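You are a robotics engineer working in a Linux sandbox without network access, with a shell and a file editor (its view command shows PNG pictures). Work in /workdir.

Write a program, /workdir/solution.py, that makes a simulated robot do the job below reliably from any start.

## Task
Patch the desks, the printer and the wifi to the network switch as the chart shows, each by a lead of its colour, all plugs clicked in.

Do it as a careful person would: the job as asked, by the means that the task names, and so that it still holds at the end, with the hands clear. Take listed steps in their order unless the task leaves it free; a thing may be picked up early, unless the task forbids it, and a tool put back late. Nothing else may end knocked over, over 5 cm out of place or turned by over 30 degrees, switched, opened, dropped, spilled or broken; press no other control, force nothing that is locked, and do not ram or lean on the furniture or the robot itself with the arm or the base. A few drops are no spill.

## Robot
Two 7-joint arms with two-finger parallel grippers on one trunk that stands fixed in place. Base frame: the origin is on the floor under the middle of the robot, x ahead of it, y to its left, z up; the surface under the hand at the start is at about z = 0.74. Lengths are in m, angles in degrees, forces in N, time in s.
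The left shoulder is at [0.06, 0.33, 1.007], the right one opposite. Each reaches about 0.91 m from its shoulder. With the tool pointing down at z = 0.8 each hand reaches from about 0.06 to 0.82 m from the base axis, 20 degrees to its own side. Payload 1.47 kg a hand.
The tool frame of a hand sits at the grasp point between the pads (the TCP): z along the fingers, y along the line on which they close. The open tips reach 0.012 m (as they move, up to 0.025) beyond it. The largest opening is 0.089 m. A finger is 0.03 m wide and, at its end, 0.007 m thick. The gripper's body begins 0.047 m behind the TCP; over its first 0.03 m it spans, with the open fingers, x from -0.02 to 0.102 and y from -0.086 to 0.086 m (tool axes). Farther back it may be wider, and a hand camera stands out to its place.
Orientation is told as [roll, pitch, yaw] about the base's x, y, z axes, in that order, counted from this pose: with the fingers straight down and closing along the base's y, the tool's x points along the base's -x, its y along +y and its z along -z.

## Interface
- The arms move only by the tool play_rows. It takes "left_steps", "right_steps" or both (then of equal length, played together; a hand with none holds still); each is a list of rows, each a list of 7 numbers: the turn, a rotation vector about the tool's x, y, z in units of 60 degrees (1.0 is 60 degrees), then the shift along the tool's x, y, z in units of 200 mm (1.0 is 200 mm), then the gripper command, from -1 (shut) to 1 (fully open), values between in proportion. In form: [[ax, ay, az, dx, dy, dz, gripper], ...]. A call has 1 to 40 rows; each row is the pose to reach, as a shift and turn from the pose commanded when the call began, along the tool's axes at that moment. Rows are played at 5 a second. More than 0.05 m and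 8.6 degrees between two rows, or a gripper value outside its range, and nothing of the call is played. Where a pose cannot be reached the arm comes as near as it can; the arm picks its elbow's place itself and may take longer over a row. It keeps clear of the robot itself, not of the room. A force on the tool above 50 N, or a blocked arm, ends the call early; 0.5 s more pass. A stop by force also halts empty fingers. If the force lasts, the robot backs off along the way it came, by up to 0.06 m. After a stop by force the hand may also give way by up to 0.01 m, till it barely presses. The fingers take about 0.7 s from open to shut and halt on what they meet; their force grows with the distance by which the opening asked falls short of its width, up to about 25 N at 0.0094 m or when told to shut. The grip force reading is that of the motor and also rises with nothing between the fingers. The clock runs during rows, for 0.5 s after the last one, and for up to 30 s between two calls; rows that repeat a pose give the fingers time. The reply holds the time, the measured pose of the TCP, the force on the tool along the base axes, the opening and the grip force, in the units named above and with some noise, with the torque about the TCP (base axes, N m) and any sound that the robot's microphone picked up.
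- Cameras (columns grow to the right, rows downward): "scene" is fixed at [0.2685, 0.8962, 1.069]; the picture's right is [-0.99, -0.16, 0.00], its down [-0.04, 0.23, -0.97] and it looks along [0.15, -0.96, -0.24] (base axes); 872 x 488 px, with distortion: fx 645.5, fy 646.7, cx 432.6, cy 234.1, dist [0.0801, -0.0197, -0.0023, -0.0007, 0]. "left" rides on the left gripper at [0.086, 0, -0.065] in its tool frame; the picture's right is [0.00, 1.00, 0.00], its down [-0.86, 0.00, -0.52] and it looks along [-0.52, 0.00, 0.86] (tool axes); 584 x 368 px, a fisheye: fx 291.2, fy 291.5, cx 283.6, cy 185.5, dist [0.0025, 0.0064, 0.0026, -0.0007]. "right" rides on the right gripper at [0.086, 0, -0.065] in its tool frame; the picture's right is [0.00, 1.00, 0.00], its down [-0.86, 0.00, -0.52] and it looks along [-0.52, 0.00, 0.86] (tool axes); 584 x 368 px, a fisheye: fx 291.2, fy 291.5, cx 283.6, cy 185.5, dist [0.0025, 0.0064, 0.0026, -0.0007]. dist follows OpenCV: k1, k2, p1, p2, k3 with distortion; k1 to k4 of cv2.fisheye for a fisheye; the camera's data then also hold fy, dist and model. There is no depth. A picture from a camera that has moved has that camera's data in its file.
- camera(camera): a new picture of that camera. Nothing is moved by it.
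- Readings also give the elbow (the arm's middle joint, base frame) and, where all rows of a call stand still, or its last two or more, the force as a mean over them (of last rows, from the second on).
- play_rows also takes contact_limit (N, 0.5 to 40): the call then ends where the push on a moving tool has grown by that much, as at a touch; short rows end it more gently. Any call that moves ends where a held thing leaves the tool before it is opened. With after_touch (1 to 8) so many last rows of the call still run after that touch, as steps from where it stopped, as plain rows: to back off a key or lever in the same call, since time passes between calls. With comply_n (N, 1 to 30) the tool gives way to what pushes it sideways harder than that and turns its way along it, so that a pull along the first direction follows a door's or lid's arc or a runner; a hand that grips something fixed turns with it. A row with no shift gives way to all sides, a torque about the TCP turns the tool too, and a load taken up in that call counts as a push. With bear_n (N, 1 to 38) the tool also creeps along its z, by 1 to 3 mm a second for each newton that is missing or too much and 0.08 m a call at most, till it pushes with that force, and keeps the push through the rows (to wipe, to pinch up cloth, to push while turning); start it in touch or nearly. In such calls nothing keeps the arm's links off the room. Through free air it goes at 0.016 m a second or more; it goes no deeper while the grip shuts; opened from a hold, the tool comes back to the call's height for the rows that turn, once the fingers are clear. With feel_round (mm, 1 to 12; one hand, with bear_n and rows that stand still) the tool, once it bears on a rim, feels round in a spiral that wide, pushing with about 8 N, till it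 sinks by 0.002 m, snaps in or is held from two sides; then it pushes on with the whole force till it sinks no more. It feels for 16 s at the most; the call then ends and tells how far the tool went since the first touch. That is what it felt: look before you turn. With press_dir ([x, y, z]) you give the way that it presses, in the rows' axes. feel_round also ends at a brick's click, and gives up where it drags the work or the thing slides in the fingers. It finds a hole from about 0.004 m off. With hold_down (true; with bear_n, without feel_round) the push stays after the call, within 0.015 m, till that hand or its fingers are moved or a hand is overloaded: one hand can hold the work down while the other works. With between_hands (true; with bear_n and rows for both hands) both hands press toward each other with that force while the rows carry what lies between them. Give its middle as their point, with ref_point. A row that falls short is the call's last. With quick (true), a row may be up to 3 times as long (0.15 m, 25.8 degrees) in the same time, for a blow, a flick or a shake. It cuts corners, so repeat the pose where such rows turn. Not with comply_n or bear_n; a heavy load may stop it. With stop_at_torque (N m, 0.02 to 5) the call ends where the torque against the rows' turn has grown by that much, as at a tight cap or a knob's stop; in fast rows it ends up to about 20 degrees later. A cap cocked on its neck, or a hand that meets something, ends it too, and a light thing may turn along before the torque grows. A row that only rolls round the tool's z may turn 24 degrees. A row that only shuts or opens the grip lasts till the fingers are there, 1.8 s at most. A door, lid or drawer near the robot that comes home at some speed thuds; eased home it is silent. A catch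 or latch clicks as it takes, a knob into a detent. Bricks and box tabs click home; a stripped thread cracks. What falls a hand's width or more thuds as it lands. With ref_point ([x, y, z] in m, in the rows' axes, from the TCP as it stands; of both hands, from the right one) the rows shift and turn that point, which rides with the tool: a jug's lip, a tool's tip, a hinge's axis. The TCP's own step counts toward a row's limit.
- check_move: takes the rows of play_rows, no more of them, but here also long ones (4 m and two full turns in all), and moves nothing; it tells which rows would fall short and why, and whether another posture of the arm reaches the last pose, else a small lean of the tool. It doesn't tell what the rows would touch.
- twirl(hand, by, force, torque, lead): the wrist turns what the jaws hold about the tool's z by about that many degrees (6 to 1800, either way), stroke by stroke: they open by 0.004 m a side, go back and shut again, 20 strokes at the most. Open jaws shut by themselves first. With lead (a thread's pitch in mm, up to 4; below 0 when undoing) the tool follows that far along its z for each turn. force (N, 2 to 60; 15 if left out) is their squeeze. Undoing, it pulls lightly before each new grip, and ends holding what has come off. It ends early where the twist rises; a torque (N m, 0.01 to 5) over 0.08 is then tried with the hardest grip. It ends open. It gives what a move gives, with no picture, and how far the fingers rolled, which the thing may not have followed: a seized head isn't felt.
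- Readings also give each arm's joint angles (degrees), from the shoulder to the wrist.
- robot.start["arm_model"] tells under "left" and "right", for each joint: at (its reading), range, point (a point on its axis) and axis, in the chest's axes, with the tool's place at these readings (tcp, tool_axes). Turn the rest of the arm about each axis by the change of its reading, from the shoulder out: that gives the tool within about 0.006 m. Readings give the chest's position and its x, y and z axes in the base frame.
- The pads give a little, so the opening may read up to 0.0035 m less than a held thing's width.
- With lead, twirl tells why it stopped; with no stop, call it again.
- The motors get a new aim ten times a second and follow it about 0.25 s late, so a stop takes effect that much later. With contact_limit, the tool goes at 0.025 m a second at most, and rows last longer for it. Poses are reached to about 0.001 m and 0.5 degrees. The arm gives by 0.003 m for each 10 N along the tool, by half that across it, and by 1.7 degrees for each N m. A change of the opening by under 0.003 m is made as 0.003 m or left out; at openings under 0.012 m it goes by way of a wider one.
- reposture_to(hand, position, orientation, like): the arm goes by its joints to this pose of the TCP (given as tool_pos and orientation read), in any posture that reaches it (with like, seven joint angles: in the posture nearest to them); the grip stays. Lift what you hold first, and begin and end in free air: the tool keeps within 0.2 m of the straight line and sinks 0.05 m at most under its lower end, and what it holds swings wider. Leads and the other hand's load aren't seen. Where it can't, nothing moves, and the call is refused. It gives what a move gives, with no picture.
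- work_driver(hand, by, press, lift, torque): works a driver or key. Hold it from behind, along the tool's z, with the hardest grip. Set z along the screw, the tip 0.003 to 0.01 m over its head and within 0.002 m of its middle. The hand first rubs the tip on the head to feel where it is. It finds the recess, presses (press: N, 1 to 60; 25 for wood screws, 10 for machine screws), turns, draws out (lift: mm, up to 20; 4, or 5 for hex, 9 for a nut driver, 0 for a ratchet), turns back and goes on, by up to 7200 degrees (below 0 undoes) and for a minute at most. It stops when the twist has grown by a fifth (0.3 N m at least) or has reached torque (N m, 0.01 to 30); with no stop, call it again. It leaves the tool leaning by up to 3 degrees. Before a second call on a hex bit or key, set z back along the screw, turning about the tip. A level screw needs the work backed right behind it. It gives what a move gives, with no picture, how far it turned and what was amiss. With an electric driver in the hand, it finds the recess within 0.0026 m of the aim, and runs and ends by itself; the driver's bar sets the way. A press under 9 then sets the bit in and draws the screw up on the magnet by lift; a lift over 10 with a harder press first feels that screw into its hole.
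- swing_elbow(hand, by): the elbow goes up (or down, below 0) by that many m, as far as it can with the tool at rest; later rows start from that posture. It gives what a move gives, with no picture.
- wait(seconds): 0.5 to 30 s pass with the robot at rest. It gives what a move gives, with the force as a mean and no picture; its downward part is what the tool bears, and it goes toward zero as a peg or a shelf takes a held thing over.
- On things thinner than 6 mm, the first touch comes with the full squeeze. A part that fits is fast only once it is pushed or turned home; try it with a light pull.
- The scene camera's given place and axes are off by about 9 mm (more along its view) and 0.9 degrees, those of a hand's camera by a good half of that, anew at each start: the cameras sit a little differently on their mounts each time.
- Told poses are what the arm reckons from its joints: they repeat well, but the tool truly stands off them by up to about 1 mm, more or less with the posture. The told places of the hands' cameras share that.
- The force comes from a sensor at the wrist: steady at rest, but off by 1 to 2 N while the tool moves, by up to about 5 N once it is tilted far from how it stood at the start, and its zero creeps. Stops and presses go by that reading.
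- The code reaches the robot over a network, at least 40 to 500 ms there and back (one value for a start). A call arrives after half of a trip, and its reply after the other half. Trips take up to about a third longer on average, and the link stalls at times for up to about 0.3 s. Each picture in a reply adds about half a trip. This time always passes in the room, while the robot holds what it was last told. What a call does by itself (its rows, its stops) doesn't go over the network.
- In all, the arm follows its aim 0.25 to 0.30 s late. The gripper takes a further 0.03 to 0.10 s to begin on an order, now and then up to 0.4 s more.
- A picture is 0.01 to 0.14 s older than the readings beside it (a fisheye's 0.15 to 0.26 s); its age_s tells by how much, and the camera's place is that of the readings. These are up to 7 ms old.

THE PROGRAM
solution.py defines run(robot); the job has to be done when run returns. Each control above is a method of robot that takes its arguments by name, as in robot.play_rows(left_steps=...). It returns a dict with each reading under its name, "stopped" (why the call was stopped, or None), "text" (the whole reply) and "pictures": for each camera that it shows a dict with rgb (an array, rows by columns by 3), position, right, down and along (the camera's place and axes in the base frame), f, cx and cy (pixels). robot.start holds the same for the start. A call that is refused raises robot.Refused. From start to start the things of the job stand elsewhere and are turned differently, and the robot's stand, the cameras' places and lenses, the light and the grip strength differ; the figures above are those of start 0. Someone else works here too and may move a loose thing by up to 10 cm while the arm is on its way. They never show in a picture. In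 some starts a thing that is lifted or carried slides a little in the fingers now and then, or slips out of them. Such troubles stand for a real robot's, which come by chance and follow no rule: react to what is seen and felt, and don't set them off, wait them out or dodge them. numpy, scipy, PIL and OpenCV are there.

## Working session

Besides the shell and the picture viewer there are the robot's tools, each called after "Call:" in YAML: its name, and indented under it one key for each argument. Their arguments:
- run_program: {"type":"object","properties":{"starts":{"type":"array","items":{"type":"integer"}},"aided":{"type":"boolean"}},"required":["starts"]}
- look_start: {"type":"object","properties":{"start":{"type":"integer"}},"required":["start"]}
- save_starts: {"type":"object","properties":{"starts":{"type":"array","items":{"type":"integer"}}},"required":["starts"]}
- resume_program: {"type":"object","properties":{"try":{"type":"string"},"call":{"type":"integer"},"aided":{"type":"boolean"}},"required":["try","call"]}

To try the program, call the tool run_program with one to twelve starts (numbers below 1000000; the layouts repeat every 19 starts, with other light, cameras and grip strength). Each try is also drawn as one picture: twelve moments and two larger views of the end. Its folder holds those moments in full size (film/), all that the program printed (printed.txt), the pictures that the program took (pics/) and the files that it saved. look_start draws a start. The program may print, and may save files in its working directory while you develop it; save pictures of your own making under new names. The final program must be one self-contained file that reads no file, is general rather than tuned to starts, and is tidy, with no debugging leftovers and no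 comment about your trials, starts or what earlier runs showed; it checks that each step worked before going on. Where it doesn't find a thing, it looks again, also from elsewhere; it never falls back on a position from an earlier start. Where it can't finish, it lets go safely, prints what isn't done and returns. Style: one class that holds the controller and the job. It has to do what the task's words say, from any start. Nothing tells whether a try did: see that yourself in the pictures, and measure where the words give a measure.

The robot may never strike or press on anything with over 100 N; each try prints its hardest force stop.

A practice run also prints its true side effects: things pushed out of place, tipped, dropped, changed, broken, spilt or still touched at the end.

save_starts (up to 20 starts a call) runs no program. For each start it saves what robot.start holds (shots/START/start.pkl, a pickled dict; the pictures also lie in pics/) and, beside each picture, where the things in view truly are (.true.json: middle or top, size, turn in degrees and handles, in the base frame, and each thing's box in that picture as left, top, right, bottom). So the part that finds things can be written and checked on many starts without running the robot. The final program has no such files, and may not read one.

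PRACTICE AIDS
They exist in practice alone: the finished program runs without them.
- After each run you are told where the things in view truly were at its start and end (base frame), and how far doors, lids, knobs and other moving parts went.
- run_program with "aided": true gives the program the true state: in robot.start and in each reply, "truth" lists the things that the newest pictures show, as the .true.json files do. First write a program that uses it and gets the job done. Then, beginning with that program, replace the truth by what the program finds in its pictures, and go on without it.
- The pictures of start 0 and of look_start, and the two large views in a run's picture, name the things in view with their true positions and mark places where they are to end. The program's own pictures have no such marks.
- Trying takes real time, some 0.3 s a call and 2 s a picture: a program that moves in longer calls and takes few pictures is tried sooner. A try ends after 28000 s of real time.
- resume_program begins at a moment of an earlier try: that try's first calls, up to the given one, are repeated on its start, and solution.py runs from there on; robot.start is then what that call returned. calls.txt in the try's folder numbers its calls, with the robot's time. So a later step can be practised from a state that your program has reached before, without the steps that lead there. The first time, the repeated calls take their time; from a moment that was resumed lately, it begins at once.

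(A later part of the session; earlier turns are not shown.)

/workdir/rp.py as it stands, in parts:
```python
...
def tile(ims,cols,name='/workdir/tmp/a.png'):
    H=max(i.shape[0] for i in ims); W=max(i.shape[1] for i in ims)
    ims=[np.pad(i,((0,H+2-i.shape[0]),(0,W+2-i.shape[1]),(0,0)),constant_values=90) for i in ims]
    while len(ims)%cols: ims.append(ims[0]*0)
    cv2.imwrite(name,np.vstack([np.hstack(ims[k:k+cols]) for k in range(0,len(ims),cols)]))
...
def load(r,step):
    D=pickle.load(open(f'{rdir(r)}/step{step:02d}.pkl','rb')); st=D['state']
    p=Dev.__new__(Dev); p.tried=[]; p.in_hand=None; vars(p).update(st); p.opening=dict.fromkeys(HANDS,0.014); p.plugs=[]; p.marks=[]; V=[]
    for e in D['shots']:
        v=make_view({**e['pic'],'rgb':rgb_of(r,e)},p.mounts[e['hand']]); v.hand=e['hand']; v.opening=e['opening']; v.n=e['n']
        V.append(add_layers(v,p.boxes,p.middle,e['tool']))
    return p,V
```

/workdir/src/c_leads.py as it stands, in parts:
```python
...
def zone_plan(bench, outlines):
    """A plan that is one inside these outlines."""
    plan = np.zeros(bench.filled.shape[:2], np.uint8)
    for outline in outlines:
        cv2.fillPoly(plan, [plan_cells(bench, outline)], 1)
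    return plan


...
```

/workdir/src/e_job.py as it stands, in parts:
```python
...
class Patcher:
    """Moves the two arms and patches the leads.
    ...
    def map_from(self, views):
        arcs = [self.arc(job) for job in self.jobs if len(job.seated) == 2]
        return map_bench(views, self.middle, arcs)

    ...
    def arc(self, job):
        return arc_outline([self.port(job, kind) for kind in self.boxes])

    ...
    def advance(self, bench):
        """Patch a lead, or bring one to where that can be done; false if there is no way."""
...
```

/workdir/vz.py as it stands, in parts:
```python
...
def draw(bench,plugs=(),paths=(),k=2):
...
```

```bash
cd /workdir && sed -n 360,720p src/e_job.py
```

```text
            stance = next(self.stances(hand, place, plug[5]), None)
            if stance:
                grasps.append(SimpleNamespace(hand=hand, flip=stance[0], pose=stance[1]))
                cost += 0.4 * bool(stance[0]) + 0.8 * (not reaches(hand, stance[1] + [0.015, -side * 0.02, 0, 0, 0, -side * 15]))
            else:
                handy = self.middle + [-0.22, side * 0.12, 0]
                cost += 2 + 8 * np.linalg.norm((place - handy)[:2]) + abs(wrap(plug[5] - side * 30)) / 60
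        orders = sum(bool(self.plan_swing(*order, bend)) for order in (grasps, grasps[::-1])) if len(grasps) == 2 else 0
        return cost + [2.5, 0.3, 0][orders]

    def best_holds(self, bench, lead, part):
        """The best grasp of each kind on the cord by a lead's bend, or behind one of its plugs."""
        if part == "bend":
            cord, best, indices = lead.cord, len(lead.cord) / 2, range(15, len(lead.cord) - 15, 2)
        else:
            cord, best, indices = lead.plugs[part].cord, 0, range(3, 14, 2)
        holds = list(self.cord_holds(bench, lead.colour, cord, indices))
        for hold in holds:
            hold.cost += (0.05 if part == "bend" else 0.1) * abs(hold.index - best)
            if part != "bend":
                hold.cost += 2 * underneath(bench, cord[:-8], lead.plugs[OTHER[part]].cord[:-8])
        holds.sort(key=lambda hold: -hold.cost)
        return [*{(hold.hand, hold.pose[5] // 60, hold.index < best): hold for hold in holds}.values()]

    def plan_move(self, bench, lead):
        """How to move a lead that cannot be picked up: draw it from under the patched ones, or swing a plug to its hand."""
        room = room_plan(without(bench, lead.plugs.values()))
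        moves = [*draws(lead)] + [move for part, plug in lead.plugs.items() for move in swings(lead, part)
                                  if plan_at(bench, bench.off_arcs, np.vstack([plug.pose[:2], plug.cord])).min() > 0]
        holds = {part: self.best_holds(bench, lead, part) for part in ("bend", *HANDS)}
        for move in moves:
            move.cost = move_cost(bench, room, lead, move)
        best = SimpleNamespace(cost=50, route=None)
        for move, hold in sorted([(move, hold) for move in moves for hold in holds[move.part]],
                                 key=lambda pair: pair[0].cost + pair[1].cost):
            if move.cost + hold.cost > best.cost:
                break
            route = [turned(hold.pose, lead.bend, part * move.turn) + [*(part * move.shift), move.lift, 0, 0, 0]
                     for part in (0, 0.5, 1)]
            if all(self.can_stand(hold.hand, pose) for pose in [*route, at_height(route[-1], TABLE_Z + TIP_LENGTH)]):
                cost = move.cost + hold.cost + self.awkwardness(move.plugs, lead.bend + move.shift)
                if cost < best.cost:
                    best = SimpleNamespace(cost=cost, hold=hold, route=route, move=move)
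        return best if best.route else None

    def job_for(self, lead):
        """A lead's own job, or else the widest open one of its colour, whose cord will cover least."""
        jobs = [job for job in self.jobs if job.colour == lead.colour and not job.seated]
        return lead.job or max(jobs, key=lambda job: np.ptp(self.arc(job)[:, 1]), default=None)

    def rank(self, bench, leads):
        """Order the leads from the top down; first the one in hand, then those that patched cords will cover."""
        off_zone = distances(bench, zone_plan(bench, [self.arc(job) for job in self.jobs]))
        beneath = np.array([[0 if other is lead else max(underneath(bench, lead.cord, other.cord) - 0.25, 0) for other in leads]
                            for lead in leads])
        urgencies = np.zeros(len(leads))
        for k, lead in enumerate(leads):
            exposed = min(plan_at(bench, off_zone, plug.pose) for plug in lead.plugs.values()) < 0.02
            trapped = plan_at(bench, off_zone, lead.cord).max() < 0.04
            urgencies[k] = 3 * trapped + exposed * (3 + 5 * (np.ptp(self.arc(self.job_for(lead))[:, 1]) - 0.25))
        for k, lead in enumerate(leads):
            lead.pickup = self.plan_pickup(bench, lead)
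            in_hand = self.in_hand is not None and np.linalg.norm(lead.cord - self.in_hand, axis=1).min() < 0.025
            lead.cost = ((lead.pickup.cost if lead.pickup else 1) - 50 * bool(lead.job) - 4 * in_hand + 10 * beneath[k].sum()
                         - urgencies[beneath[:, k] > 0.3].max(initial=urgencies[k])
                         + 0.7 * sum(np.linalg.norm(lead.cord - place, axis=1).min() < 0.012 for place in self.tried))
        return sorted(leads, key=lambda lead: lead.cost)

    # ------------------------------------------------------------ handling

    def approach(self, hand, pose, opening):
        """Bring a hand over a pose while the other one, if empty, keeps aside."""
        self.opening[hand] = opening
        poses = {other: self.parking(other) for other in HANDS if not self.holding(other)}
        above = at_height(pose, max(pose[2] + 0.07, TABLE_Z + 0.105))
        if not (self.travel({**poses, hand: at_height(pose, TRAVEL_Z)}, hold=0) and self.go(hand, above, hold=2)):
            return False
        miss = self.pose[hand] - above
        return np.linalg.norm(miss[:3]) < 0.006 and np.linalg.norm(miss[3:]) < 3

    def take(self, hand, pose):
        """Come down round a thing and shut the fingers; give the width held, or zero if stopped too high."""
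        self.lower(hand, pose)
        if self.pose[hand][2] > pose[2] + 0.004:
            return 0.0
        self.grip(hand, 0.0)
        return self.width(hand)

    def let_go(self, hand, opening):
        self.grip(hand, opening)
        self.rise(hand)

    def put_down(self, hand):
        """Lower what a hand holds where it is, and let go."""
        if self.holding(hand):
            self.lower(hand, at_height(self.pose[hand], TABLE_Z + TIP_LENGTH + 0.002))
        self.in_hand = self.pose[hand][:2]
        self.grip(hand, self.width(hand) + 0.01)
        self.carry({hand: [self.pose[hand] + [0, 0, 0.018, 0, 0, 0]]})
        self.let_go(hand, 0.055)

    def tip_over(self, hand):
        """Roll a held plug that lies on its side, now one way and now the other, and let it drop onto its face."""
        start = self.pose[hand]
        plug = np.array([*start[:2], TABLE_Z + 0.03])
        for roll in np.array([1, -1, 0.8, -0.8]) * (65 if len(self.tried) % 2 else -65):
            route = [np.array([*(plug - GRIP_HEIGHT * tool_axes(part * roll, *start[4:])[:, 2]), part * roll, *start[4:]])
                     for part in (0, 0.5, 1)]
            if all(self.can_stand(hand, pose) for pose in route):
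                self.carry({hand: route})
                self.grip(hand, 0.03)
                self.carry({hand: [self.pose[hand] + [0, 0, 0.05, 0, 0, 0], at_height(start, CARRY_Z)]})
                break
        self.tried.append(start[:2])

    def pick(self, bench, grasp):
        """Check from above that a plug is still there, and grip it; note its place in the hand."""
        hand, plug = grasp.hand, grasp.plug
        if not self.approach(hand, grasp.pose, grasp.opening):
            return False
        view = self.look_at_leads(hand)
        found = fit_plug([view, *bench.views], plug.colour, plug.pose, 0.6, 5).pose
        if plug_scores([view], plug.colour, found[None])[0] < 0.3:
            return False
        if found[2] < TABLE_Z + 0.0075:
            found[2], found[4] = TABLE_Z + BODY[2] / 2, 0.0
        turn = wrap(found[5] - plug.pose[5])
        pose = np.array([*(found[:3] - grasp.back * direction(found[5]) + GRIP_HEIGHT * UP), *grasp.pose[3:5], grasp.pose[5] + turn])
        self.go(hand, at_height(pose, self.pose[hand][2] - 0.015), hold=0)
        width = self.take(hand, pose)
        if not 0.0134 < width < 0.0165:
            if 0.011 < width < 0.0134:
                self.tip_over(hand)
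            self.let_go(hand, grasp.opening)
            return False
        offset = (found[:3] - self.measured(hand)[:3]) @ plug_axes(np.array([0, 0, 0, 0, -grasp.pitch, found[5]]))
        grasp.ahead, grasp.below = offset[0], -offset[2]
        return True

    def find_partner(self, grasp, others):
        """Map the second plug of a lead anew, as the first one may have dragged it along, but not up to another lead's."""
        colour, place = grasp.plug.colour, grasp.plug.pose[:2]
        bench = self.look_round(grasp.hand, grasp.pose)
        radius = min([0.11, *(0.6 * np.linalg.norm(other.pose[:2] - place) for other in others if other.colour == colour)])
        plugs = [plug for plug in find_plugs(bench, colour, 3, self.seated_poses(colour))
                 if np.linalg.norm(plug.pose[:2] - place) < radius]
        return bench, min(plugs, key=lambda plug: np.linalg.norm(plug.pose[:2] - place), default=None)

    def pick_up(self, bench, plan, job, others):
        """Take each loose plug of a lead in its hand; give the grasps, or none after laying it back."""
        first, second = plan.grasps[0], plan.grasps[-1]
        if not self.pick(bench, first):
            return []
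        if first is second:
            return [first]
        further = leaning(plan.swing[-1] + 0.4 * (plan.swing[-1] - plan.swing[-2]), first, 2 * LEAN)
        for route in (plan.swing, [further] if self.can_stand(first.hand, further) else []):
            if not (route and self.carry({first.hand: route}) and self.holding(first.hand)):
                break
            near, plug = self.find_partner(second, others)
            grasp = plug and self.plan_grasp(near, second.hand, plug, job, daring=3)
            if grasp and self.pick(near, grasp) and self.holding(first.hand):
                return [first, grasp]
            if self.holding(second.hand):
                self.put_down(second.hand)
            self.go(second.hand, at_height(self.pose[second.hand], TRAVEL_Z))
        self.travel({second.hand: self.parking(second.hand)})
        if self.holding(first.hand):
            spots = np.linspace(plan.swing[0], leaning(plan.swing[2], first, 0), 9)
            room = room_plan(without(bench, [first.plug]))
            self.carry({first.hand: [spots[cramp(bench, room, spots[:, [0, 1, 5]] - [0, 0, first.flip]).argmin()]]})
        self.put_down(first.hand)
        return []

    def aiming(self, grasp, job, aim):
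        """The tool pose that gives the held plug an aim at its port."""
        kind = BOX_OF[grasp.hand]
        heading = self.boxes[kind][3]
        nose = self.port(job, kind) + plug_axes(np.array([0, 0, 0, 0, 0, heading])) @ aim[:3]
        axes = plug_axes(np.array([0, 0, 0, aim[3], aim[4] - grasp.pitch, heading]))
        pitch = np.radians(grasp.pitch)
        place = nose - axes @ [grasp.ahead + NOSE_TIP * np.cos(pitch), 0, -grasp.below - NOSE_TIP * np.sin(pitch)]
        sign = -1 if grasp.flip else 1
        return np.array([*place, sign * aim[3], sign * (aim[4] - grasp.pitch), heading + grasp.flip])

    def push(self, grasp, job, aim):
        """Push the held plug into its port, rocking it if it binds; give its depth, infinite at the click."""
        hand = grasp.hand
        start = self.aiming(grasp, job, aim - 0.004 * INWARD)
        self.go(hand, start, step=0.005)
        rest, give = self.force(hand), np.zeros(5)
        depth, reached, rock, rocks = 0.008, 0.006, 0, [2.5, -2.5, 5, -5, 0, 0, 0]
        while rocks:
            pose = self.aiming(grasp, job, aim + give + [depth, 0, 0, 0, rock] - (depth - reached) * SAG)
            moved = self.go(hand, pose, step=0.004, hold=0, pressing=True)
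            if "snap" in self.sounds:
                return np.inf
            load, reached = self.force(hand) - rest, self.measured(hand)[0] - start[0] - 0.004
            if not moved or reached > SEATED_DEPTH + 0.005 or (-load[0] > 10 and reached < 0.0055):
                break
            if -load[0] > 14:
                rock = rocks.pop(0)
            limit = 18 if reached < CATCH_DEPTH else 24 if len(rocks) > 3 else 34
            depth += min(0.003, (limit + load[0]) / 2000)
            give[1:3] += load[1:] * 0.0002
        self.go(hand, self.measured(hand), start, step=0.004, hold=0)
        return reached

    def push_home(self, grasp, job):
        """Try aims around the one that took the held plug deepest, until it clicks."""
        best, deepest, tried = np.array([0, 0, 0.0005, 0, 0]), -np.inf, []
        for _ in SEARCH:
            aim = next(aim for aim in best + SEARCH if not any(np.allclose(aim, other) for other in tried))
            if not self.gripper_clear(self.aiming(grasp, job, aim + (SEATED_DEPTH - 0.002) * INWARD), 0.0):
                depth = 0.0
            elif (depth := self.push(grasp, job, aim)) > SEATED_DEPTH + 0.005 or self.width(grasp.hand) < 0.011:
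                return depth == np.inf
            if depth > deepest + 0.0007:
                best, deepest = aim, depth
            tried.append(aim)
        return False

    def present(self, grasps, job):
        """Lift the held lead over the others and bring its plugs before their ports, the hands upright."""
        poses = {grasp.hand: self.aiming(grasp, job, np.zeros(5)) for grasp in grasps}
        if not self.carry({hand: [at_height(self.pose[hand], CARRY_Z + 0.02)] for hand in poses}):
            return False
        if len(grasps) == 2 and not (self.carry({hand: [at_height(self.pose[hand], HANGING_Z)] for hand in poses}) and self.travel(
                {hand: at_height(pose - [0.16, 0, 0, 0, 0, 0], HANGING_Z) for hand, pose in poses.items()}, step=0.025)):
            return False
        return self.carry({hand: [at_height(pose - [0.024, 0, 0, 0, 0, 0], CARRY_Z)] for hand, pose in poses.items()})

    def insert(self, grasp, job):
        """Look how a plug lies in the hand, seat it, and let go of it."""
        hand = grasp.hand
        if not grasp.flip:
            self.go(hand, self.pose[hand], hold=0)
            plug_in_hand(self.look(hand), self.measured(hand), grasp)
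        ready = self.aiming(grasp, job, -0.009 * INWARD)
        if not (self.gripper_clear(ready) and self.carry({hand: [at_height(ready, ready[2] + 0.02)]})):
            return False
        self.lower(hand, ready)
        if self.pose[hand][2] > ready[2] + 0.004 or not self.push_home(grasp, job):
            self.carry({hand: [at_height(ready - [0.005, 0, 0, 0, 0, 0], CARRY_Z)]})
            return False
        job.seated.add(BOX_OF[hand])
        self.go(hand, self.measured(hand), hold=0, pressing=True)
        self.let_go(hand, 0.021)
        return True

    def lay_aside(self, grasps, job):
        """Lay what the hands still hold of a lead on the front of the table."""
        routes = {}
        for grasp in grasps:
            hand, side = grasp.hand, SIDE[grasp.hand]
            if self.holding(hand):
                y = self.middle[1] if job.seated else self.middle[1] / 2 + side * 0.14
                routes[hand] = [np.array([self.middle[0] - 0.265, y, CARRY_Z, 0, 0, side * 60 + grasp.flip])]
            else:
                self.let_go(hand, 0.021)
                self.travel({hand: self.parking(hand)})
        if len(routes) == 1 and not job.seated:     # the loose end is lifted out and comes down first
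            (hand, (end,)), = routes.items()
            routes[hand] = [at_height(self.pose[hand], HANGING_Z + 0.1),
                            at_height(end, TABLE_Z + CORD_LENGTH) - [0, SIDE[hand] * 0.28, 0, 0, 0, 0], end]
        if routes and not self.carry(routes):
            self.carry({hand: route[-1:] for hand, route in routes.items()})
        for hand in routes:
            self.put_down(hand)

    def patch_lead(self, bench, lead, leads):
        """Take a lead up by its plugs and seat them."""
        job = self.job_for(lead)
        others = [plug for other in leads if other is not lead for plug in other.plugs.values()]
        grasps = self.pick_up(bench, lead.pickup, job, others)
        if grasps and self.present(grasps, job):
            for grasp in grasps:
                if not (all(self.holding(g.hand) or BOX_OF[g.hand] in job.seated for g in grasps) and self.insert(grasp, job)):
                    break
        if len(job.seated) == 2:
            self.in_hand = None
        else:
            self.tried += [grasp.pose[:2] for grasp in lead.pickup.grasps]
            self.lay_aside(grasps, job)

    def drag(self, plan):
        """Take a lead by its cord along a route, and lay it down."""
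        hand, pose = plan.hold.hand, plan.hold.pose
        self.tried.append(pose[:2])
        if self.approach(hand, pose, plan.hold.opening):
            if 0.002 < self.take(hand, pose) < 0.007:
                self.carry({hand: plan.route})
                self.put_down(hand)
            else:
                self.let_go(hand, plan.hold.opening)

    def unplug(self, job):
        """Take out the one seated plug of a lead whose other plug cannot be got at."""
        hand = next(hand for hand in HANDS if BOX_OF[hand] in job.seated)
        pose = self.seated_pose(job, BOX_OF[hand]) + [-0.0085, 0, GRIP_HEIGHT, 0, 0, 0]
        if self.approach(hand, pose, 0.021) and self.take(hand, pose) > 0.011:
            self.go(hand, pose - [0.035, 0, 0, 0, 0, 0], step=0.004)
            if self.holding(hand):
                job.seated.clear()
        self.lay_aside([SimpleNamespace(hand=hand, flip=0)], job)

    # ------------------------------------------------------------ the job

    def advance(self, bench):
        """Patch a lead, or bring one to where that can be done; false if there is no way."""
        leads = [lead for lead in self.find_leads(bench) if self.job_for(lead)]
        options = []
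        for lead in self.rank(bench, leads):
            if options and lead.cost > min(options)[0]:
                break
            if lead.pickup:
                options.append((lead.cost, len(options), functools.partial(self.patch_lead, bench, lead, leads)))
            elif lead.job:
                options.append((lead.cost, len(options), functools.partial(self.unplug, lead.job)))
            elif plan := self.plan_move(bench, lead):
                options.append((lead.cost + max(plan.cost, 0), len(options), functools.partial(self.drag, plan)))
        if options:
            min(options)[2]()
        return bool(options)

    def patch(self):
        """Work through the chart, surveying the bench before each move and after the last."""
        fruitless = 0
        for _ in range(8 * len(self.jobs)):
            bench = self.survey(fruitless)
            self.check_seated(bench)
            if all(len(job.seated) == 2 for job in self.jobs) or fruitless > 5:
                break
            fruitless = 0 if self.advance(bench) else fruitless + 1

    def run(self):
        if not self.find_boxes():
            print("Not done: the panel and the switch were not found.")
        elif not self.find_jobs():
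            print("Not done: the chart could not be read.")
        else:
            self.patch()
        self.park()
        for job in self.jobs:
            if len(job.seated) < 2:
                print(f"Not done: the {COLOURS[job.colour]} lead from panel port {job.ports['panel'] + 1} "
                      f"to switch port {job.ports['switch'] + 1}.")


def run(robot):
    Patcher(robot).run()
```

```bash
cd /workdir && cat src/z_dev.py; cat t21.py; cat rp.py; cat mp.py; cat sm.py; cat build.sh; ls runs | tail -40; df -h /workdir
```

```text
# ================= development hooks (not in the final file)
import sys, os, time, pickle, traceback
np.set_printoptions(precision=4, suppress=True, linewidth=200)
PAL = np.array([[255,120,40],[40,200,40],[0,220,255],[40,40,255]], np.float32)
def draw(bench, plugs=(), marks=(), k=2, title=''):
    im = cv2.resize(np.clip(bench.plans @ PAL, 0, 255).astype(np.uint8), None, fx=k, fy=k, interpolation=cv2.INTER_LINEAR)
    px = lambda p: np.int32(((np.asarray(p)[..., :2] - bench.low[:2]) / bench.cell[:2] + 0.5)[..., ::-1] * k * 8)
    for p in plugs:
        if hasattr(p, 'cord'):
            for q in px(p.cord): cv2.circle(im, tuple(int(v) for v in q), 6, (255,255,255), -1, cv2.LINE_AA, 3)
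        c = np.array([[-1,-1,0],[1,-1,0],[1.9,0,0],[1,1,0],[-1,1,0]]) * BODY / 2
        cv2.polylines(im, [px(p.pose[:3] + c @ plug_axes(p.pose * [1,1,1,0,1,1]).T)], True, (255,255,255), 1, cv2.LINE_AA, 3)
    for m in marks: cv2.polylines(im, [px(np.array([q[:2] for q in m]))], False, (255,0,255), 1, cv2.LINE_AA, 3)
    im = im[::-1, ::-1].copy()
    for p in plugs:
        if hasattr(p, 'score'):
            u = px(p.pose[:3]) // 8; cv2.putText(im, f'{p.score*100:.0f}', (int(im.shape[1]-u[0]-8), int(im.shape[0]-u[1]-26)), 0, 0.4, (200,200,200), 1)
    cv2.putText(im, title, (4, 16), 0, 0.55, (255,255,255), 1)
    return im
def short(v):
    if isinstance(v, SimpleNamespace):
        if hasattr(v, 'grid'): return 'B'
        return '{' + ' '.join(f'{k}={short(x)}' for k, x in vars(v).items() if k not in ('cord', 'job', 'plug', 'plugs', 'pickup', 'lift')) + '}'
    if isinstance(v, np.ndarray): return '[' + ' '.join(f'{x:.4f}' if i < 3 else f'{x:.1f}' for i, x in enumerate(v.ravel())) + ']'
    if isinstance(v, (tuple, list)): return '(' + ', '.join(map(short, v)) + ')'
    if isinstance(v, (float, np.floating)): return f'{v:.4f}'
    return str(v)
class Spy:
    def __init__(s, robot): s.r = robot; s.start = robot.start; s.n = 0; s.t0 = time.time(); s.Refused = robot.Refused; s.pic = None
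    def play_rows(s, **kw):
        s.n += 1; L = s.r.play_rows(**kw)
        ex = [l[:150] for l in L['text'].split('\n') if not l.startswith(('left_','right_','chest','clock','left joints','right joints','truth','stops so far'))]
        hs = [h for h in HANDS if h + '_steps' in kw]
        ex = [l for l in ex if not l.startswith('hardest')]
        for h in hs:
            print(f"      #{s.n} t={L['clock']} {h[0]} n={len(kw[h+'_steps'])} cl={kw.get('contact_limit')} p={L[h+'_tool_pos']} o={L[h+'_orientation']} F={L[h+'_ft_force']} w={L[h+'_opening']} J={[round(a) for a in L[h+'_joint angles']]} ez={L[h+'_elbow'][2]:.2f}", *(ex if h == hs[-1] else []))
        return L
    def reposture_to(s, **kw):
        s.n += 1
        try: L = s.r.reposture_to(**kw)
        except s.Refused as e: print('      REFUSED', kw, e); raise
        h = kw['hand']; print(f"      #{s.n} t={L['clock']} reposture {h} J={[round(a) for a in L[h+'_joint angles']]} p={L[h+'_tool_pos']}", L['stopped']); return L
    def swing_elbow(s, **kw):
        s.n += 1; L = s.r.swing_elbow(**kw); print(f"      #{s.n} t={L['clock']} ELBOW J={[round(a) for a in L['right_joint angles']]} e={L['right_elbow']}", L['stopped']); return L
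    def camera(s, **kw):
        s.n += 1; L = s.r.camera(**kw); s.pic = L['pictures'][kw['camera']]; s.truth = L.get('truth'); return L
class Dev(Patcher):
    step = -1; shots = []; plugs = []; marks = []; bench = None
    def look(s, hand):
        v = super().look(hand)
        s.shots.append(dict(n=s.robot.n, hand=hand, tool=s.measured(hand), opening=v.opening, png=cv2.imencode('.png', np.uint8(v.rgb))[1], pic={k: x for k, x in s.robot.pic.items() if k != 'rgb'}))
        return v
    def survey(s, attempt):
        s.flush(); s.step += 1; s.shots = []; s.plugs = []; s.marks = []; s.bench = None
        s.state = pickle.dumps(dict(call=s.robot.n, boxes=s.boxes, mounts=s.mounts, middle=s.middle, jobs=s.jobs, tried=s.tried, in_hand=s.in_hand, pose=s.pose, opening=s.opening))
        print(f"== step {s.step} call {s.robot.n} t={s.reply['clock']} real={time.time()-s.robot.t0:.0f} cpu={time.process_time():.0f} seated={sum(len(j.seated) for j in s.jobs)}")
        s.bench = super().survey(attempt); s.flush()
        if s.step >= 26: raise KeyError('limit')
        print('  seated fill', [round(float(filled_at(s.bench, s.seated_pose(j, k)[:3] + lattice([-0.008, -0.004, 0.0], [-0.003, 0.003], [-0.002, 0.002])).mean()), 2) for j in s.jobs for k in j.seated])
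        return s.bench
    def flush(s):
        if s.bench is not None:
            pickle.dump(dict(state=pickle.loads(s.state), shots=s.shots), open(f'step{s.step:02d}.pkl', 'wb'))
            cv2.imwrite(f'map{s.step:02d}.png', draw(s.bench, s.plugs, s.marks, title=f"{os.path.basename(os.getcwd())} step {s.step}"))
    def rank(s, bench, leads):
        r = super().rank(bench, leads); s.plugs = [p for l in leads for p in l.plugs.values()]
        for l in r: print(f"  lead {COLOURS[l.colour]} cost={l.cost:.2f} pickup={l.pickup and round(l.pickup.cost, 2)} job={bool(l.job)} sure={l.sure}", *[f"{h[0]}:{short(p.pose)}/{getattr(p, 'score', 0):.2f}" for h, p in l.plugs.items()])
        return r
    def patch_lead(s, bench, lead, leads):
        job = s.job_for(lead); print('  PATCH', COLOURS[lead.colour], job.ports, short(lead.pickup))
        s.marks += [[lead.pickup.grasps[0].pose, *lead.pickup.swing]] + [[p.pose, s.port(job, BOX_OF[h])] for h, p in lead.plugs.items()]; s.flush()
        return super().patch_lead(bench, lead, leads)
    def drag(s, plan):
        print('  DRAG', 'draw' if plan.move.part == 'bend' else 'swing' + plan.move.part[0], COLOURS[int(plan_at(s.bench, s.bench.plans, plan.hold.pose).argmax())], short(SimpleNamespace(hold=plan.hold, route=plan.route, cost=plan.cost)), 'PRED', short(list(plan.move.plugs.values()))); s.marks += [plan.route] + [[q[:2] + 0.027 * direction(q[5])[:2], q[:2] - 0.03 * direction(q[5])[:2]] for q in plan.move.plugs.values()]; s.flush(); return super().drag(plan)
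    def look_round(s, hand, pose):
        b = super().look_round(hand, pose); cv2.imwrite(f'mini{s.step:02d}.png', draw(b, title='mini')); return b
    def insert(s, grasp, job):
        if grasp.flip: s.inhand(grasp, 'pre')
        r = super().insert(grasp, job); print(f'  inhand a{grasp.ahead*1000:.1f} b{grasp.below*1000:.1f} p{grasp.pitch:.1f}'); s.flush(); return r
    def push(s, grasp, job, aim):
        print('  > push', short(aim)); r = super().push(grasp, job, aim); print('  < push', short(r)); return r
    def inhand(s, grasp, tag):
        s.go(grasp.hand, s.pose[grasp.hand], hold=0); v = s.look(grasp.hand); s.shots[-1].update(tag=tag, grasp={k: x for k, x in vars(grasp).items() if k != 'plug'}, colour=grasp.plug.colour, truth=s.robot.truth); s.flush()
def _log(name, args=False):
    f = getattr(Dev, name)
    def g(s, *a, **k):
        if args: print(f'  > {name}', *map(short, a), short(a[1].plug) if name == 'pick' else '')
        r = f(s, *a, **k); print(f'  < {name}', short(r)); return r
    setattr(Dev, name, g)
for _n in ('pick', 'take', 'put_down', 'unplug', 'lay_aside', 'tip_over'): _log(_n, True)
for _n in ('find_boxes', 'find_jobs', 'find_partner', 'present', 'push_home', 'insert', 'advance'): _log(_n)
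_pp = pair_plugs
def pair_plugs(bench, plugs, complete):
    j = list(_pp(bench, plugs, complete))
    if plugs and not complete: print('  pairs', COLOURS[plugs[0].colour], complete, len(j), [round(float(getattr(p, 'score', 9)), 2) for p in plugs])
    return j
def run(robot):
    real = sys.stdout; sys.stdout = open('out.txt', 'w', buffering=1); p = Dev(Spy(robot))
    try:
        p.run()
    except Exception: traceback.print_exc(file=sys.stdout)
    p.flush()
    m = f"END steps={p.step} seated={sum(len(j.seated) for j in p.jobs)} t={p.reply['clock']} real={time.time()-p.robot.t0:.0f} cpu={time.process_time():.0f}"
    print(m); print(m, file=real); sys.stdout = real
exec(open('/workdir/rp.py').read())
# t21.py cols run:step ... : plan offline
ims=[]
for a in sys.argv[2:]:
    r,k=a.split(':'); p,V=load(r,int(k)); t=time.time(); print('###',a)
    p.flush=lambda:None
    B=p.map_from(V[:10]); p.bench=B
    Patcher.patch_lead=lambda *a:None; Patcher.drag=lambda *a:None; p.unplug=lambda j:print('UNPLUG')
    p.advance(B); print('time',round(time.time()-t,1))
    ims.append(cv2.resize(draw(B,p.plugs,p.marks,title=a),None,fx=0.62,fy=0.62,interpolation=cv2.INTER_AREA))
tile(ims,int(sys.argv[1]))
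import glob
exec(''.join(open(f).read() for f in sorted(glob.glob('/workdir/src/[a-z]_*.py'))))
import json,glob
def tile(ims,cols,name='/workdir/tmp/a.png'):
    H=max(i.shape[0] for i in ims); W=max(i.shape[1] for i in ims)
    ims=[np.pad(i,((0,H+2-i.shape[0]),(0,W+2-i.shape[1]),(0,0)),constant_values=90) for i in ims]
    while len(ims)%cols: ims.append(ims[0]*0)
    cv2.imwrite(name,np.vstack([np.hstack(ims[k:k+cols]) for k in range(0,len(ims),cols)]))
def rdir(r): return '/workdir/runs/'+(r if 'start' in r else r.replace('_','_start'))
def pics(r,hand): return sorted(glob.glob(f'{rdir(r)}/pics/*_{hand}.png'))
def rdpic(f):
    d=json.load(open(f[:-3]+'json')); d['rgb']=cv2.imread(f)[:,:,::-1]; return d
def rgb_of(r,e):
    if 'png' in e: return cv2.imdecode(e['png'],1)
    for f in pics(r,e['hand']):
        if np.allclose(json.load(open(f[:-3]+'json'))['position'],e['pic']['position'],atol=6e-5) and abs(json.load(open(f[:-3]+'json'))['age_s']-e['pic']['age_s'])<1e-3: return rdpic(f)['rgb']
def load(r,step):
    D=pickle.load(open(f'{rdir(r)}/step{step:02d}.pkl','rb')); st=D['state']
    p=Dev.__new__(Dev); p.tried=[]; p.in_hand=None; vars(p).update(st); p.opening=dict.fromkeys(HANDS,0.014); p.plugs=[]; p.marks=[]; V=[]
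    for e in D['shots']:
        v=make_view({**e['pic'],'rgb':rgb_of(r,e)},p.mounts[e['hand']]); v.hand=e['hand']; v.opening=e['opening']; v.n=e['n']
        V.append(add_layers(v,p.boxes,p.middle,e['tool']))
    return p,V
import sys,cv2,numpy as np,glob
# mp.py cols scale run:step,step ... -> tmp/a.png
cols=int(sys.argv[1]); sc=float(sys.argv[2]); ims=[]
for a in sys.argv[3:]:
    r,st=a.split(':'); r=r.replace('_','_start') if 'start' not in r else r
    fs=sorted(glob.glob(f'/workdir/runs/{r}/map*.png'))
    for k in st.split(','):
        if '-' in k[1:]: a_,b_=k.split('-'); sel=fs[int(a_):int(b_)+1]
        else: sel=[fs[int(k)]]
        ims+=[cv2.resize(cv2.imread(f),None,fx=sc,fy=sc,interpolation=cv2.INTER_AREA) for f in sel]
ims=[np.pad(i,((0,2),(0,2),(0,0)),constant_values=90) for i in ims]
while len(ims)%cols: ims.append(ims[0]*0)
cv2.imwrite('/workdir/tmp/a.png',np.vstack([np.hstack(ims[k:k+cols]) for k in range(0,len(ims),cols)]))
import sys,re
# sm.py run[:a:b]  one line per step
for arg in sys.argv[1:]:
    r,*rg=arg.split(':'); T=open('/workdir/runs/'+r.replace('_','_start')+'/out.txt').read(); print('#####',r)
    S=T.split('== step ')[1:]
    if rg: S=S[int(rg[0] or 0):int(rg[1]) if len(rg)>1 and rg[1] else None]
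    for s in S:
        k=s.split()[0]; o=[k,'s'+re.search(r'seated=(\d+)',s)[1]]
        o+=['miss:'+c[0] for c in re.findall(r'pairs (\w+) False',s)]
        n=0
        for l in s.split('\n'):
            if m:=re.search(r"PATCH (\w)\w+ \{'panel': (\d)",l): o.append('PATCH'+m[1].upper()+m[2])
            if m:=re.search(r'DRAG (\w+) (\w)\w+ \{hold=\{hand=(\w)\w+ pose=\[(\S+) (\S+).*index=(\d+).*\[(\S+) (\S+) \S+ \S+ \S+ (\S+)\]\) cost=(\S{3})',l): o.append(f'{m[1]}{m[2].upper()} {m[3]}k{m[6]}({float(m[4]):.2f},{float(m[5]):.2f})>({float(m[7]):.2f},{float(m[8]):.2f},{float(m[9]):.0f})c{m[10]}')
            if m:=re.search(r'> pick B \{hand=(\w).* flip=(\S+).*colour=\d pose=\[(\S+) (\S+) (\S+) \S+ \S+ (\S+)\]',l): o.append(m[1].upper()+('F' if m[2]!='0' else '')+f'({float(m[3]):.2f},{float(m[4]):.2f},z{float(m[5])*1000-740:.0f},h{float(m[6]):.0f})')
            if m:=re.search(r'< take (\S+)',l): o.append(f'w{float(m[1])*1000:.1f}')
            if m:=re.search(r'< (pick|push_home|insert|present|advance) False',l): o.append('NO'+m[1])
            if m:=re.search(r'< find_partner \(B, (None|.*?pose=\[(\S+) (\S+) \S+ \S+ \S+ (\S+)\])',l): o.append('NOpartner' if m[1]=='None' else f'fp({float(m[2]):.2f},{float(m[3]):.2f},h{float(m[4]):.0f})')
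            if '> push [' in l: n+=1
            if '< push_home' in l and n>1: o.append(f'x{n}')
            if '< insert' in l: n=0
            if '< insert True' in l: o.append('ok')
            if m:=re.search(r'> (unplug|lay_aside|tip_over)',l): o.append(m[1].upper())
            if 'left the tool' in l: o.append('SLIP')
            elif 'stopped' in l and 'as much as' not in l: o.append('STOP['+l.split('stopped')[1][:70]+']')
            elif 'stopped' in l and 'cl=3' not in l: o.append('snag')
            if m:=re.search(r'heard: (\w+)',l):
                if m[1]!='snap': o.append(m[1].upper())
            if 'out of reach' in l or 'could not' in l: o.append('SHORT')
            if 'REFUSED' in l or 'leant' in l: o.append(l[-90:])
            if 'Error' in l or l.startswith('END'): o.append(l[:80])
        print(' '.join(o))
#!/bin/bash
# ./build.sh [final]
cd /workdir
cat src/[a-y]_*.py > tmp/final.py
if [ "$1" = final ]; then cp tmp/final.py solution.py; else cat tmp/final.py src/z_dev.py > solution.py; fi
cat tmp/final.py src/z_dev.py > tmp/dev.py
python3 -m py_compile solution.py && wc -l solution.py
020_start20
020_start22
020_start24
020_start27
020_start30
020_start36
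021_start0
021_start3
021_start5
021_start8
022_start0
022_start11
022_start17
022_start3
022_start5
022_start8
023_start19
023_start29
023_start31
023_start32
023_start33
023_start34
024_start11
024_start13
024_start14
024_start17
024_start5
024_start8
025_start11
025_start13
025_start14
025_start17
025_start5
025_start8
026_start38
026_start48
026_start50
026_start51
026_start52
026_start53
Filesystem      Size  Used Avail Use% Mounted on
/dev/vda        252G  6.0G   76G   8% /
```

```bash
cd /workdir && python3 sm.py 026_51 026_53
```

```text
##### 026_51
0 s0 PATCHG4 L(0.55,-0.05,z6,h-2) w14.9 fp(0.55,-0.09,h-8) R(0.55,-0.09,z6,h-8) w14.4 ok ok
1 s2 drawR lk43(0.44,-0.04)>(0.28,-0.04,171)c2.8 w4.4
2 s2 PATCHR7 L(0.48,-0.01,z6,h16) w14.9 fp(0.46,-0.04,h-6) R(0.46,-0.04,z8,h-6) w16.4 SLIP NOpresent LAY_ASIDE THUD
3 s2 drawB rk43(0.40,-0.16)>(0.34,-0.12,-178)c1.3 w4.4
4 s2 PATCHB0 L(0.53,-0.13,z6,h-1) w14.9 fp(0.52,-0.17,h-10) R(0.52,-0.17,z6,h-10) w14.9 ok ok
5 s4 swinglG rk3(0.51,-0.24)>(0.48,-0.15,-150)c1.9 w4.4
6 s4 PATCHG3 L(0.51,-0.13,z6,h32) w14.4 fp(0.55,-0.28,h-5) R(0.55,-0.28,z6,h-5) w14.9 ok ok
7 s6 drawB lk43(0.33,0.21)>(0.35,0.42,120)c4.4 w4.0
8 s6 PATCHB2 LF(0.42,0.24,z16,h-70) w15.2 fp(0.38,0.22,h-82) R(0.38,0.22,z8,h-82) w15.9 x14 snag ok x17 ok
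9 s8 drawB lk43(0.46,0.36)>(0.28,0.17,34)c4.7 w4.4
10 s8 swingrB lk3(0.42,0.23)>(0.37,0.01,-37)c1.9 w4.4
11 s8 PATCHB1 L(0.44,0.24,z6,h38) w14.4 fp(0.41,-0.01,h-43) R(0.41,-0.01,z6,h-43) w14.4 ok ok
12 s10 miss:y drawG rk47(0.45,0.01)>(0.37,-0.15,-107)c3.8 w4.0
13 s10 miss:y drawG lk37(0.41,-0.16)>(0.33,-0.24,25)c1.6 w4.4
14 s10 miss:y PATCHG5 RF(0.45,-0.04,z6,h59) w14.9 fp(0.39,-0.07,h71) L(0.39,-0.07,z6,h71) w14.9 ok ok
15 s12 miss:y drawY lk27(0.40,0.08)>(0.27,-0.04,39)c3.6 w4.4
16 s12 swingrY lk13(0.34,-0.00)>(0.37,-0.07,24)c3.6 w4.4
17 s12 PATCHY6 L(0.42,0.06,z6,h43) w14.4 fp(0.46,-0.05,h12) R(0.46,-0.05,z6,h12) w14.4 ok ok
18 s14 NOadvance
19 s14 NOadvance
20 s14 NOadvance
21 s14 NOadvance
22 s14 NOadvance
23 s14 NOadvance
24 s14 END steps=24 seated=14 t=2245.9 real=4388 cpu=193
##### 026_53
0 s0 PATCHR7 R(0.49,0.04,z6,h-6) w14.4 fp(0.50,0.08,h-0) L(0.50,0.08,z6,h-0) w14.4 ok ok
1 s2 miss:g drawG lk45(0.34,0.18)>(0.32,0.22,172)c1.5 w4.5
2 s2 miss:g PATCHG4 L(0.49,0.20,z6,h-13) w14.4 fp(0.48,0.16,h-18) R(0.48,0.16,z6,h-18) w0.0 NOpick fp(0.48,0.17,h-19) R(0.48,0.17,z6,h-19) w0.0 NOpick LAY_ASIDE
3 s2 miss:g PATCHG4 L(0.48,0.22,z6,h-12) w14.4 fp(0.46,0.18,h-20) R(0.46,0.18,z6,h-20) w14.4 ok ok
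4 s4 miss:g drawB lk43(0.24,0.12)>(0.19,0.12,162)c1.9 STOP[ in row 1 (left hand): the force on the tool passed its limit at 50 N ] w4.0
5 s4 miss:g PATCHB0 L(0.38,0.15,z6,h-2) w14.4 fp(0.37,0.10,h-13) R(0.37,0.10,z6,h-13) w14.4 ok ok
6 s6 miss:g swingrG rk3(0.42,-0.18)>(0.40,-0.21,-40)c1.6 w4.5
7 s6 miss:g drawG rk27(0.31,-0.07)>(0.25,-0.09,-14)c1.5 w4.5
8 s6 miss:g drawB rk25(0.41,-0.10)>(0.34,-0.09,-33)c3.3 w4.5
9 s6 miss:g drawB lk45(0.37,-0.08)>(0.22,0.11,108)c3.4 w4.5
10 s6 miss:g drawB lk49(0.23,0.08)>(0.23,0.13,104)c4.1 w4.0
11 s6 miss:g swinglB rk9(0.25,0.03)>(0.33,0.23,7)c6.1 w4.5
12 s6 miss:g PATCHB2 R(0.32,0.12,z6,h-84) w14.4 fp(0.39,0.19,h-57) LF(0.39,0.19,z7,h-57) w14.4 ok ok
13 s8 miss:g swinglG rk5(0.38,-0.05)>(0.43,-0.12,-30)c2.2 w0.0
14 s8 miss:g swinglG rk3(0.39,-0.06)>(0.44,-0.13,-32)c2.2 w0.0
15 s8 miss:g drawG lk49(0.22,-0.04)>(0.21,0.00,139)c2.2 w4.5
16 s8 miss:g swingrG rk3(0.30,-0.10)>(0.35,-0.17,-50)c1.4 w4.5
17 s8 miss:g drawG rk27(0.22,-0.10)>(0.20,-0.12,-14)c1.4 w4.5
18 s8 miss:g swinglG rk5(0.33,-0.08)>(0.37,-0.12,-11)c1.0 w4.5
19 s8 miss:g swingrB lk3(0.45,0.44)>(0.32,0.16,104)c4.9 w0.0
20 s8 miss:g swingrB lk3(0.45,0.44)>(0.30,0.18,107)c5.2 w4.5
21 s8 swinglB lk5(0.42,0.34)>(0.41,0.38,14)c1.6 w0.0
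22 s8 swinglB lk5(0.42,0.35)>(0.41,0.38,15)c1.9 w4.5
23 s8 miss:g drawY lk57(0.38,0.31)>(0.29,0.23,34)c11. w4.5
24 s8 miss:g swingrY lk3(0.35,0.27)>(0.27,0.06,-53)c1.9 w4.0
25 s8 miss:g PATCHY6 L(0.38,0.28,z7,h26) w14.4 fp(0.30,0.03,h-63) R(0.30,0.03,z6,h-63) w14.4 ok ok
26 s10     if s.step >= 26: raise KeyError('limit') KeyError: 'limit' END steps=26 seated=10 t=1770.4 real=3483 cpu=205
```

```bash
cd /workdir && python3 mp.py 3 0.7 026_53:0-11
```

```text
(no output)
```

View /workdir/tmp/a.png

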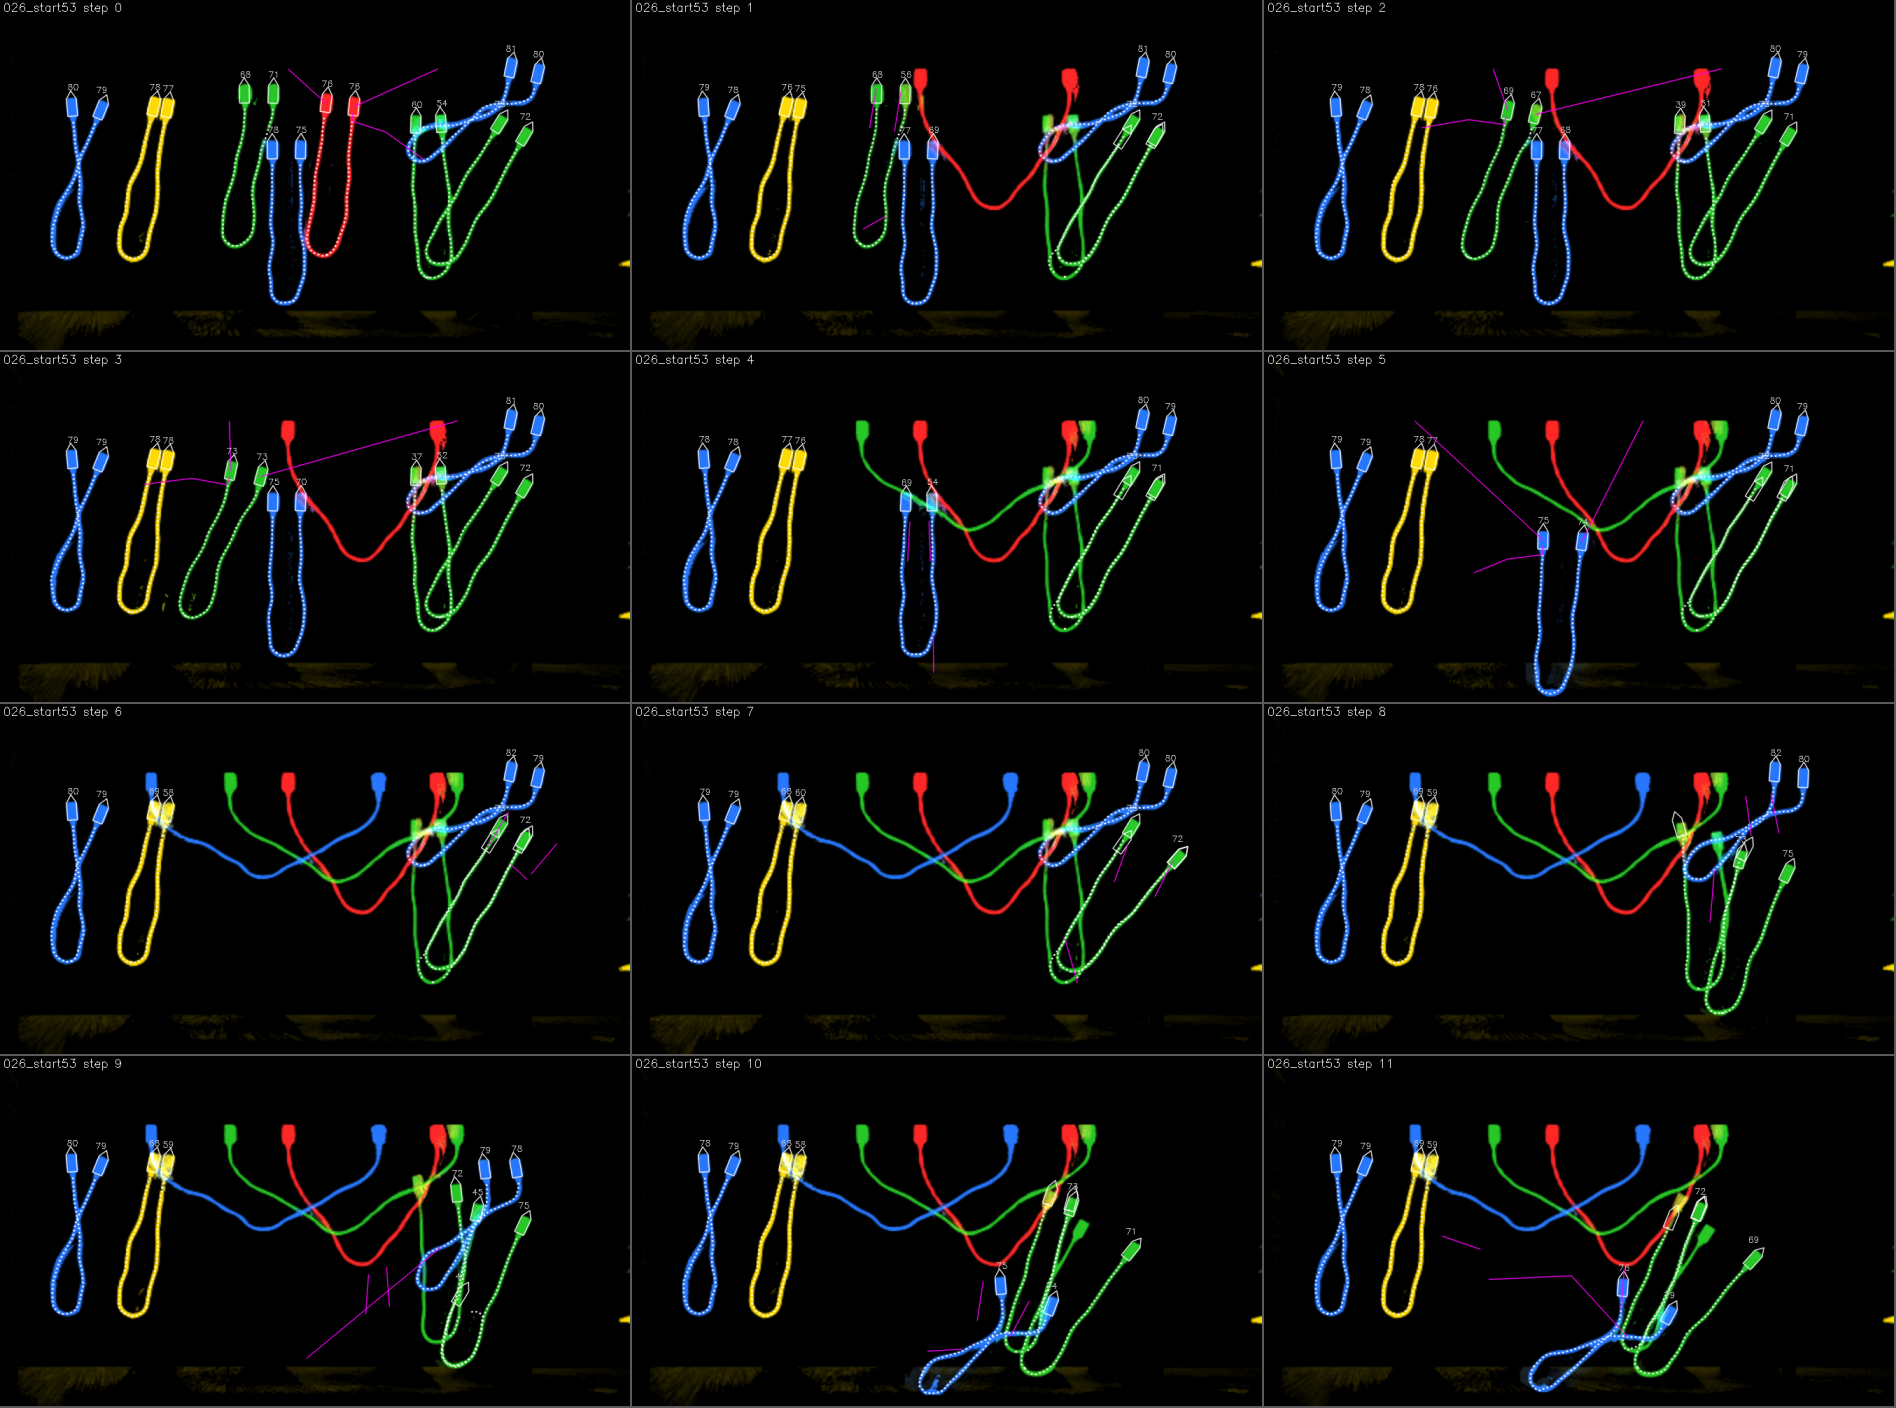

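```bash
cd /workdir && python3 - <<'E'
import glob,re,pickle
best={}
for f in sorted(glob.glob('runs/*/step00.pkl')):
    m=re.search(r'(\d+)_start(\d+)',f); 
    try: D=pickle.load(open(f,'rb'))
    except Exception as e: continue
    try: ok='png' in D['shots'][0]
    except Exception: continue
    best.setdefault(int(m[2])%19,[]).append(m[1]+'_'+m[2]+('*' if ok else ''))
for k in sorted(best): print(k,best[k])
E
ls data | head -30; ls runs/*/map00.png | wc -l
```

```text
0 ['011_0*', '012_0*', '015_0*', '021_0*', '022_0*', '023_19*', '026_38*']
1 ['018_1*', '019_1*', '020_20*']
2 ['018_2*', '019_2*']
3 ['010_3', '011_3*', '012_3*', '015_3*', '020_22*', '021_3*', '022_3*']
4 ['018_4*', '019_4*']
5 ['011_5*', '012_5*', '015_5*', '020_24*', '021_5*', '022_5*', '024_5*', '025_5*']
6 ['018_6*', '019_6*']
7 ['018_7*', '019_7*']
8 ['010_8', '011_8*', '012_8*', '015_8*', '020_27*', '021_8*', '022_8*', '024_8*', '025_8*']
9 ['018_9*', '019_9*']
10 ['023_29*', '026_48*']
11 ['010_11', '011_11*', '012_11*', '015_11*', '020_30*', '022_11*', '024_11*', '025_11*']
12 ['023_31*', '026_50*']
13 ['023_32*', '024_13*', '025_13*', '026_51*']
14 ['011_14*', '012_14*', '015_14*', '023_33*', '024_14*', '025_14*', '026_52*']
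15 ['023_34*', '026_53*']
17 ['020_36*', '022_17*', '025_17*']
0.pkl
1.pkl
10.pkl
11.pkl
12.pkl
13.pkl
14.pkl
15.pkl
16.pkl
17.pkl
18.pkl
2.pkl
3.pkl
4.pkl
5.pkl
6.pkl
7.pkl
8.pkl
9.pkl
cal.pkl
cal2.pkl
72
```

```bash
cd /workdir && cat > t30.py <<'E'
exec(open('/workdir/rp.py').read())
# t30.py cols scale run:step ... : plan offline, with the full zone drawn
ims=[]
for a in sys.argv[3:]:
    r,k=a.split(':')
    try: p,V=load(r,int(k))
    except Exception as e: print(a,e); continue
    t=time.time(); print('###',a)
    p.flush=lambda:None
    B=p.map_from(V[:10]); p.bench=B
    Patcher.patch_lead=lambda *a:None; Patcher.drag=lambda *a:None; p.unplug=lambda j:print('UNPLUG')
    p.advance(B); print('time',round(time.time()-t,1))
    im=draw(B,p.plugs,p.marks,title=a)
    z=cv2.resize(zone_plan(B,[p.arc(j) for j in p.jobs]),None,fx=2,fy=2)[::-1,::-1]
    im=np.maximum(im,(z*45)[...,None].astype(np.uint8))
    ims.append(cv2.resize(im,None,fx=float(sys.argv[2]),fy=float(sys.argv[2]),interpolation=cv2.INTER_AREA))
tile(ims,int(sys.argv[1]))
E
echo "026_38:0 020_20:0 019_2:0 022_3:0 019_4:0 025_5:0 019_6:0 019_7:0 025_8:0 019_9:0 026_48:0 025_11:0 026_50:0 026_51:0 026_52:0 026_53:0 025_17:0" > tmp/lay.txt
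time python3 t30.py 3 0.7 $(cat tmp/lay.txt) > tmp/o.txt; grep -c . tmp/o.txt
```

```text
204
real	2m22.339s
user	2m21.074s
sys	0m1.436s
```

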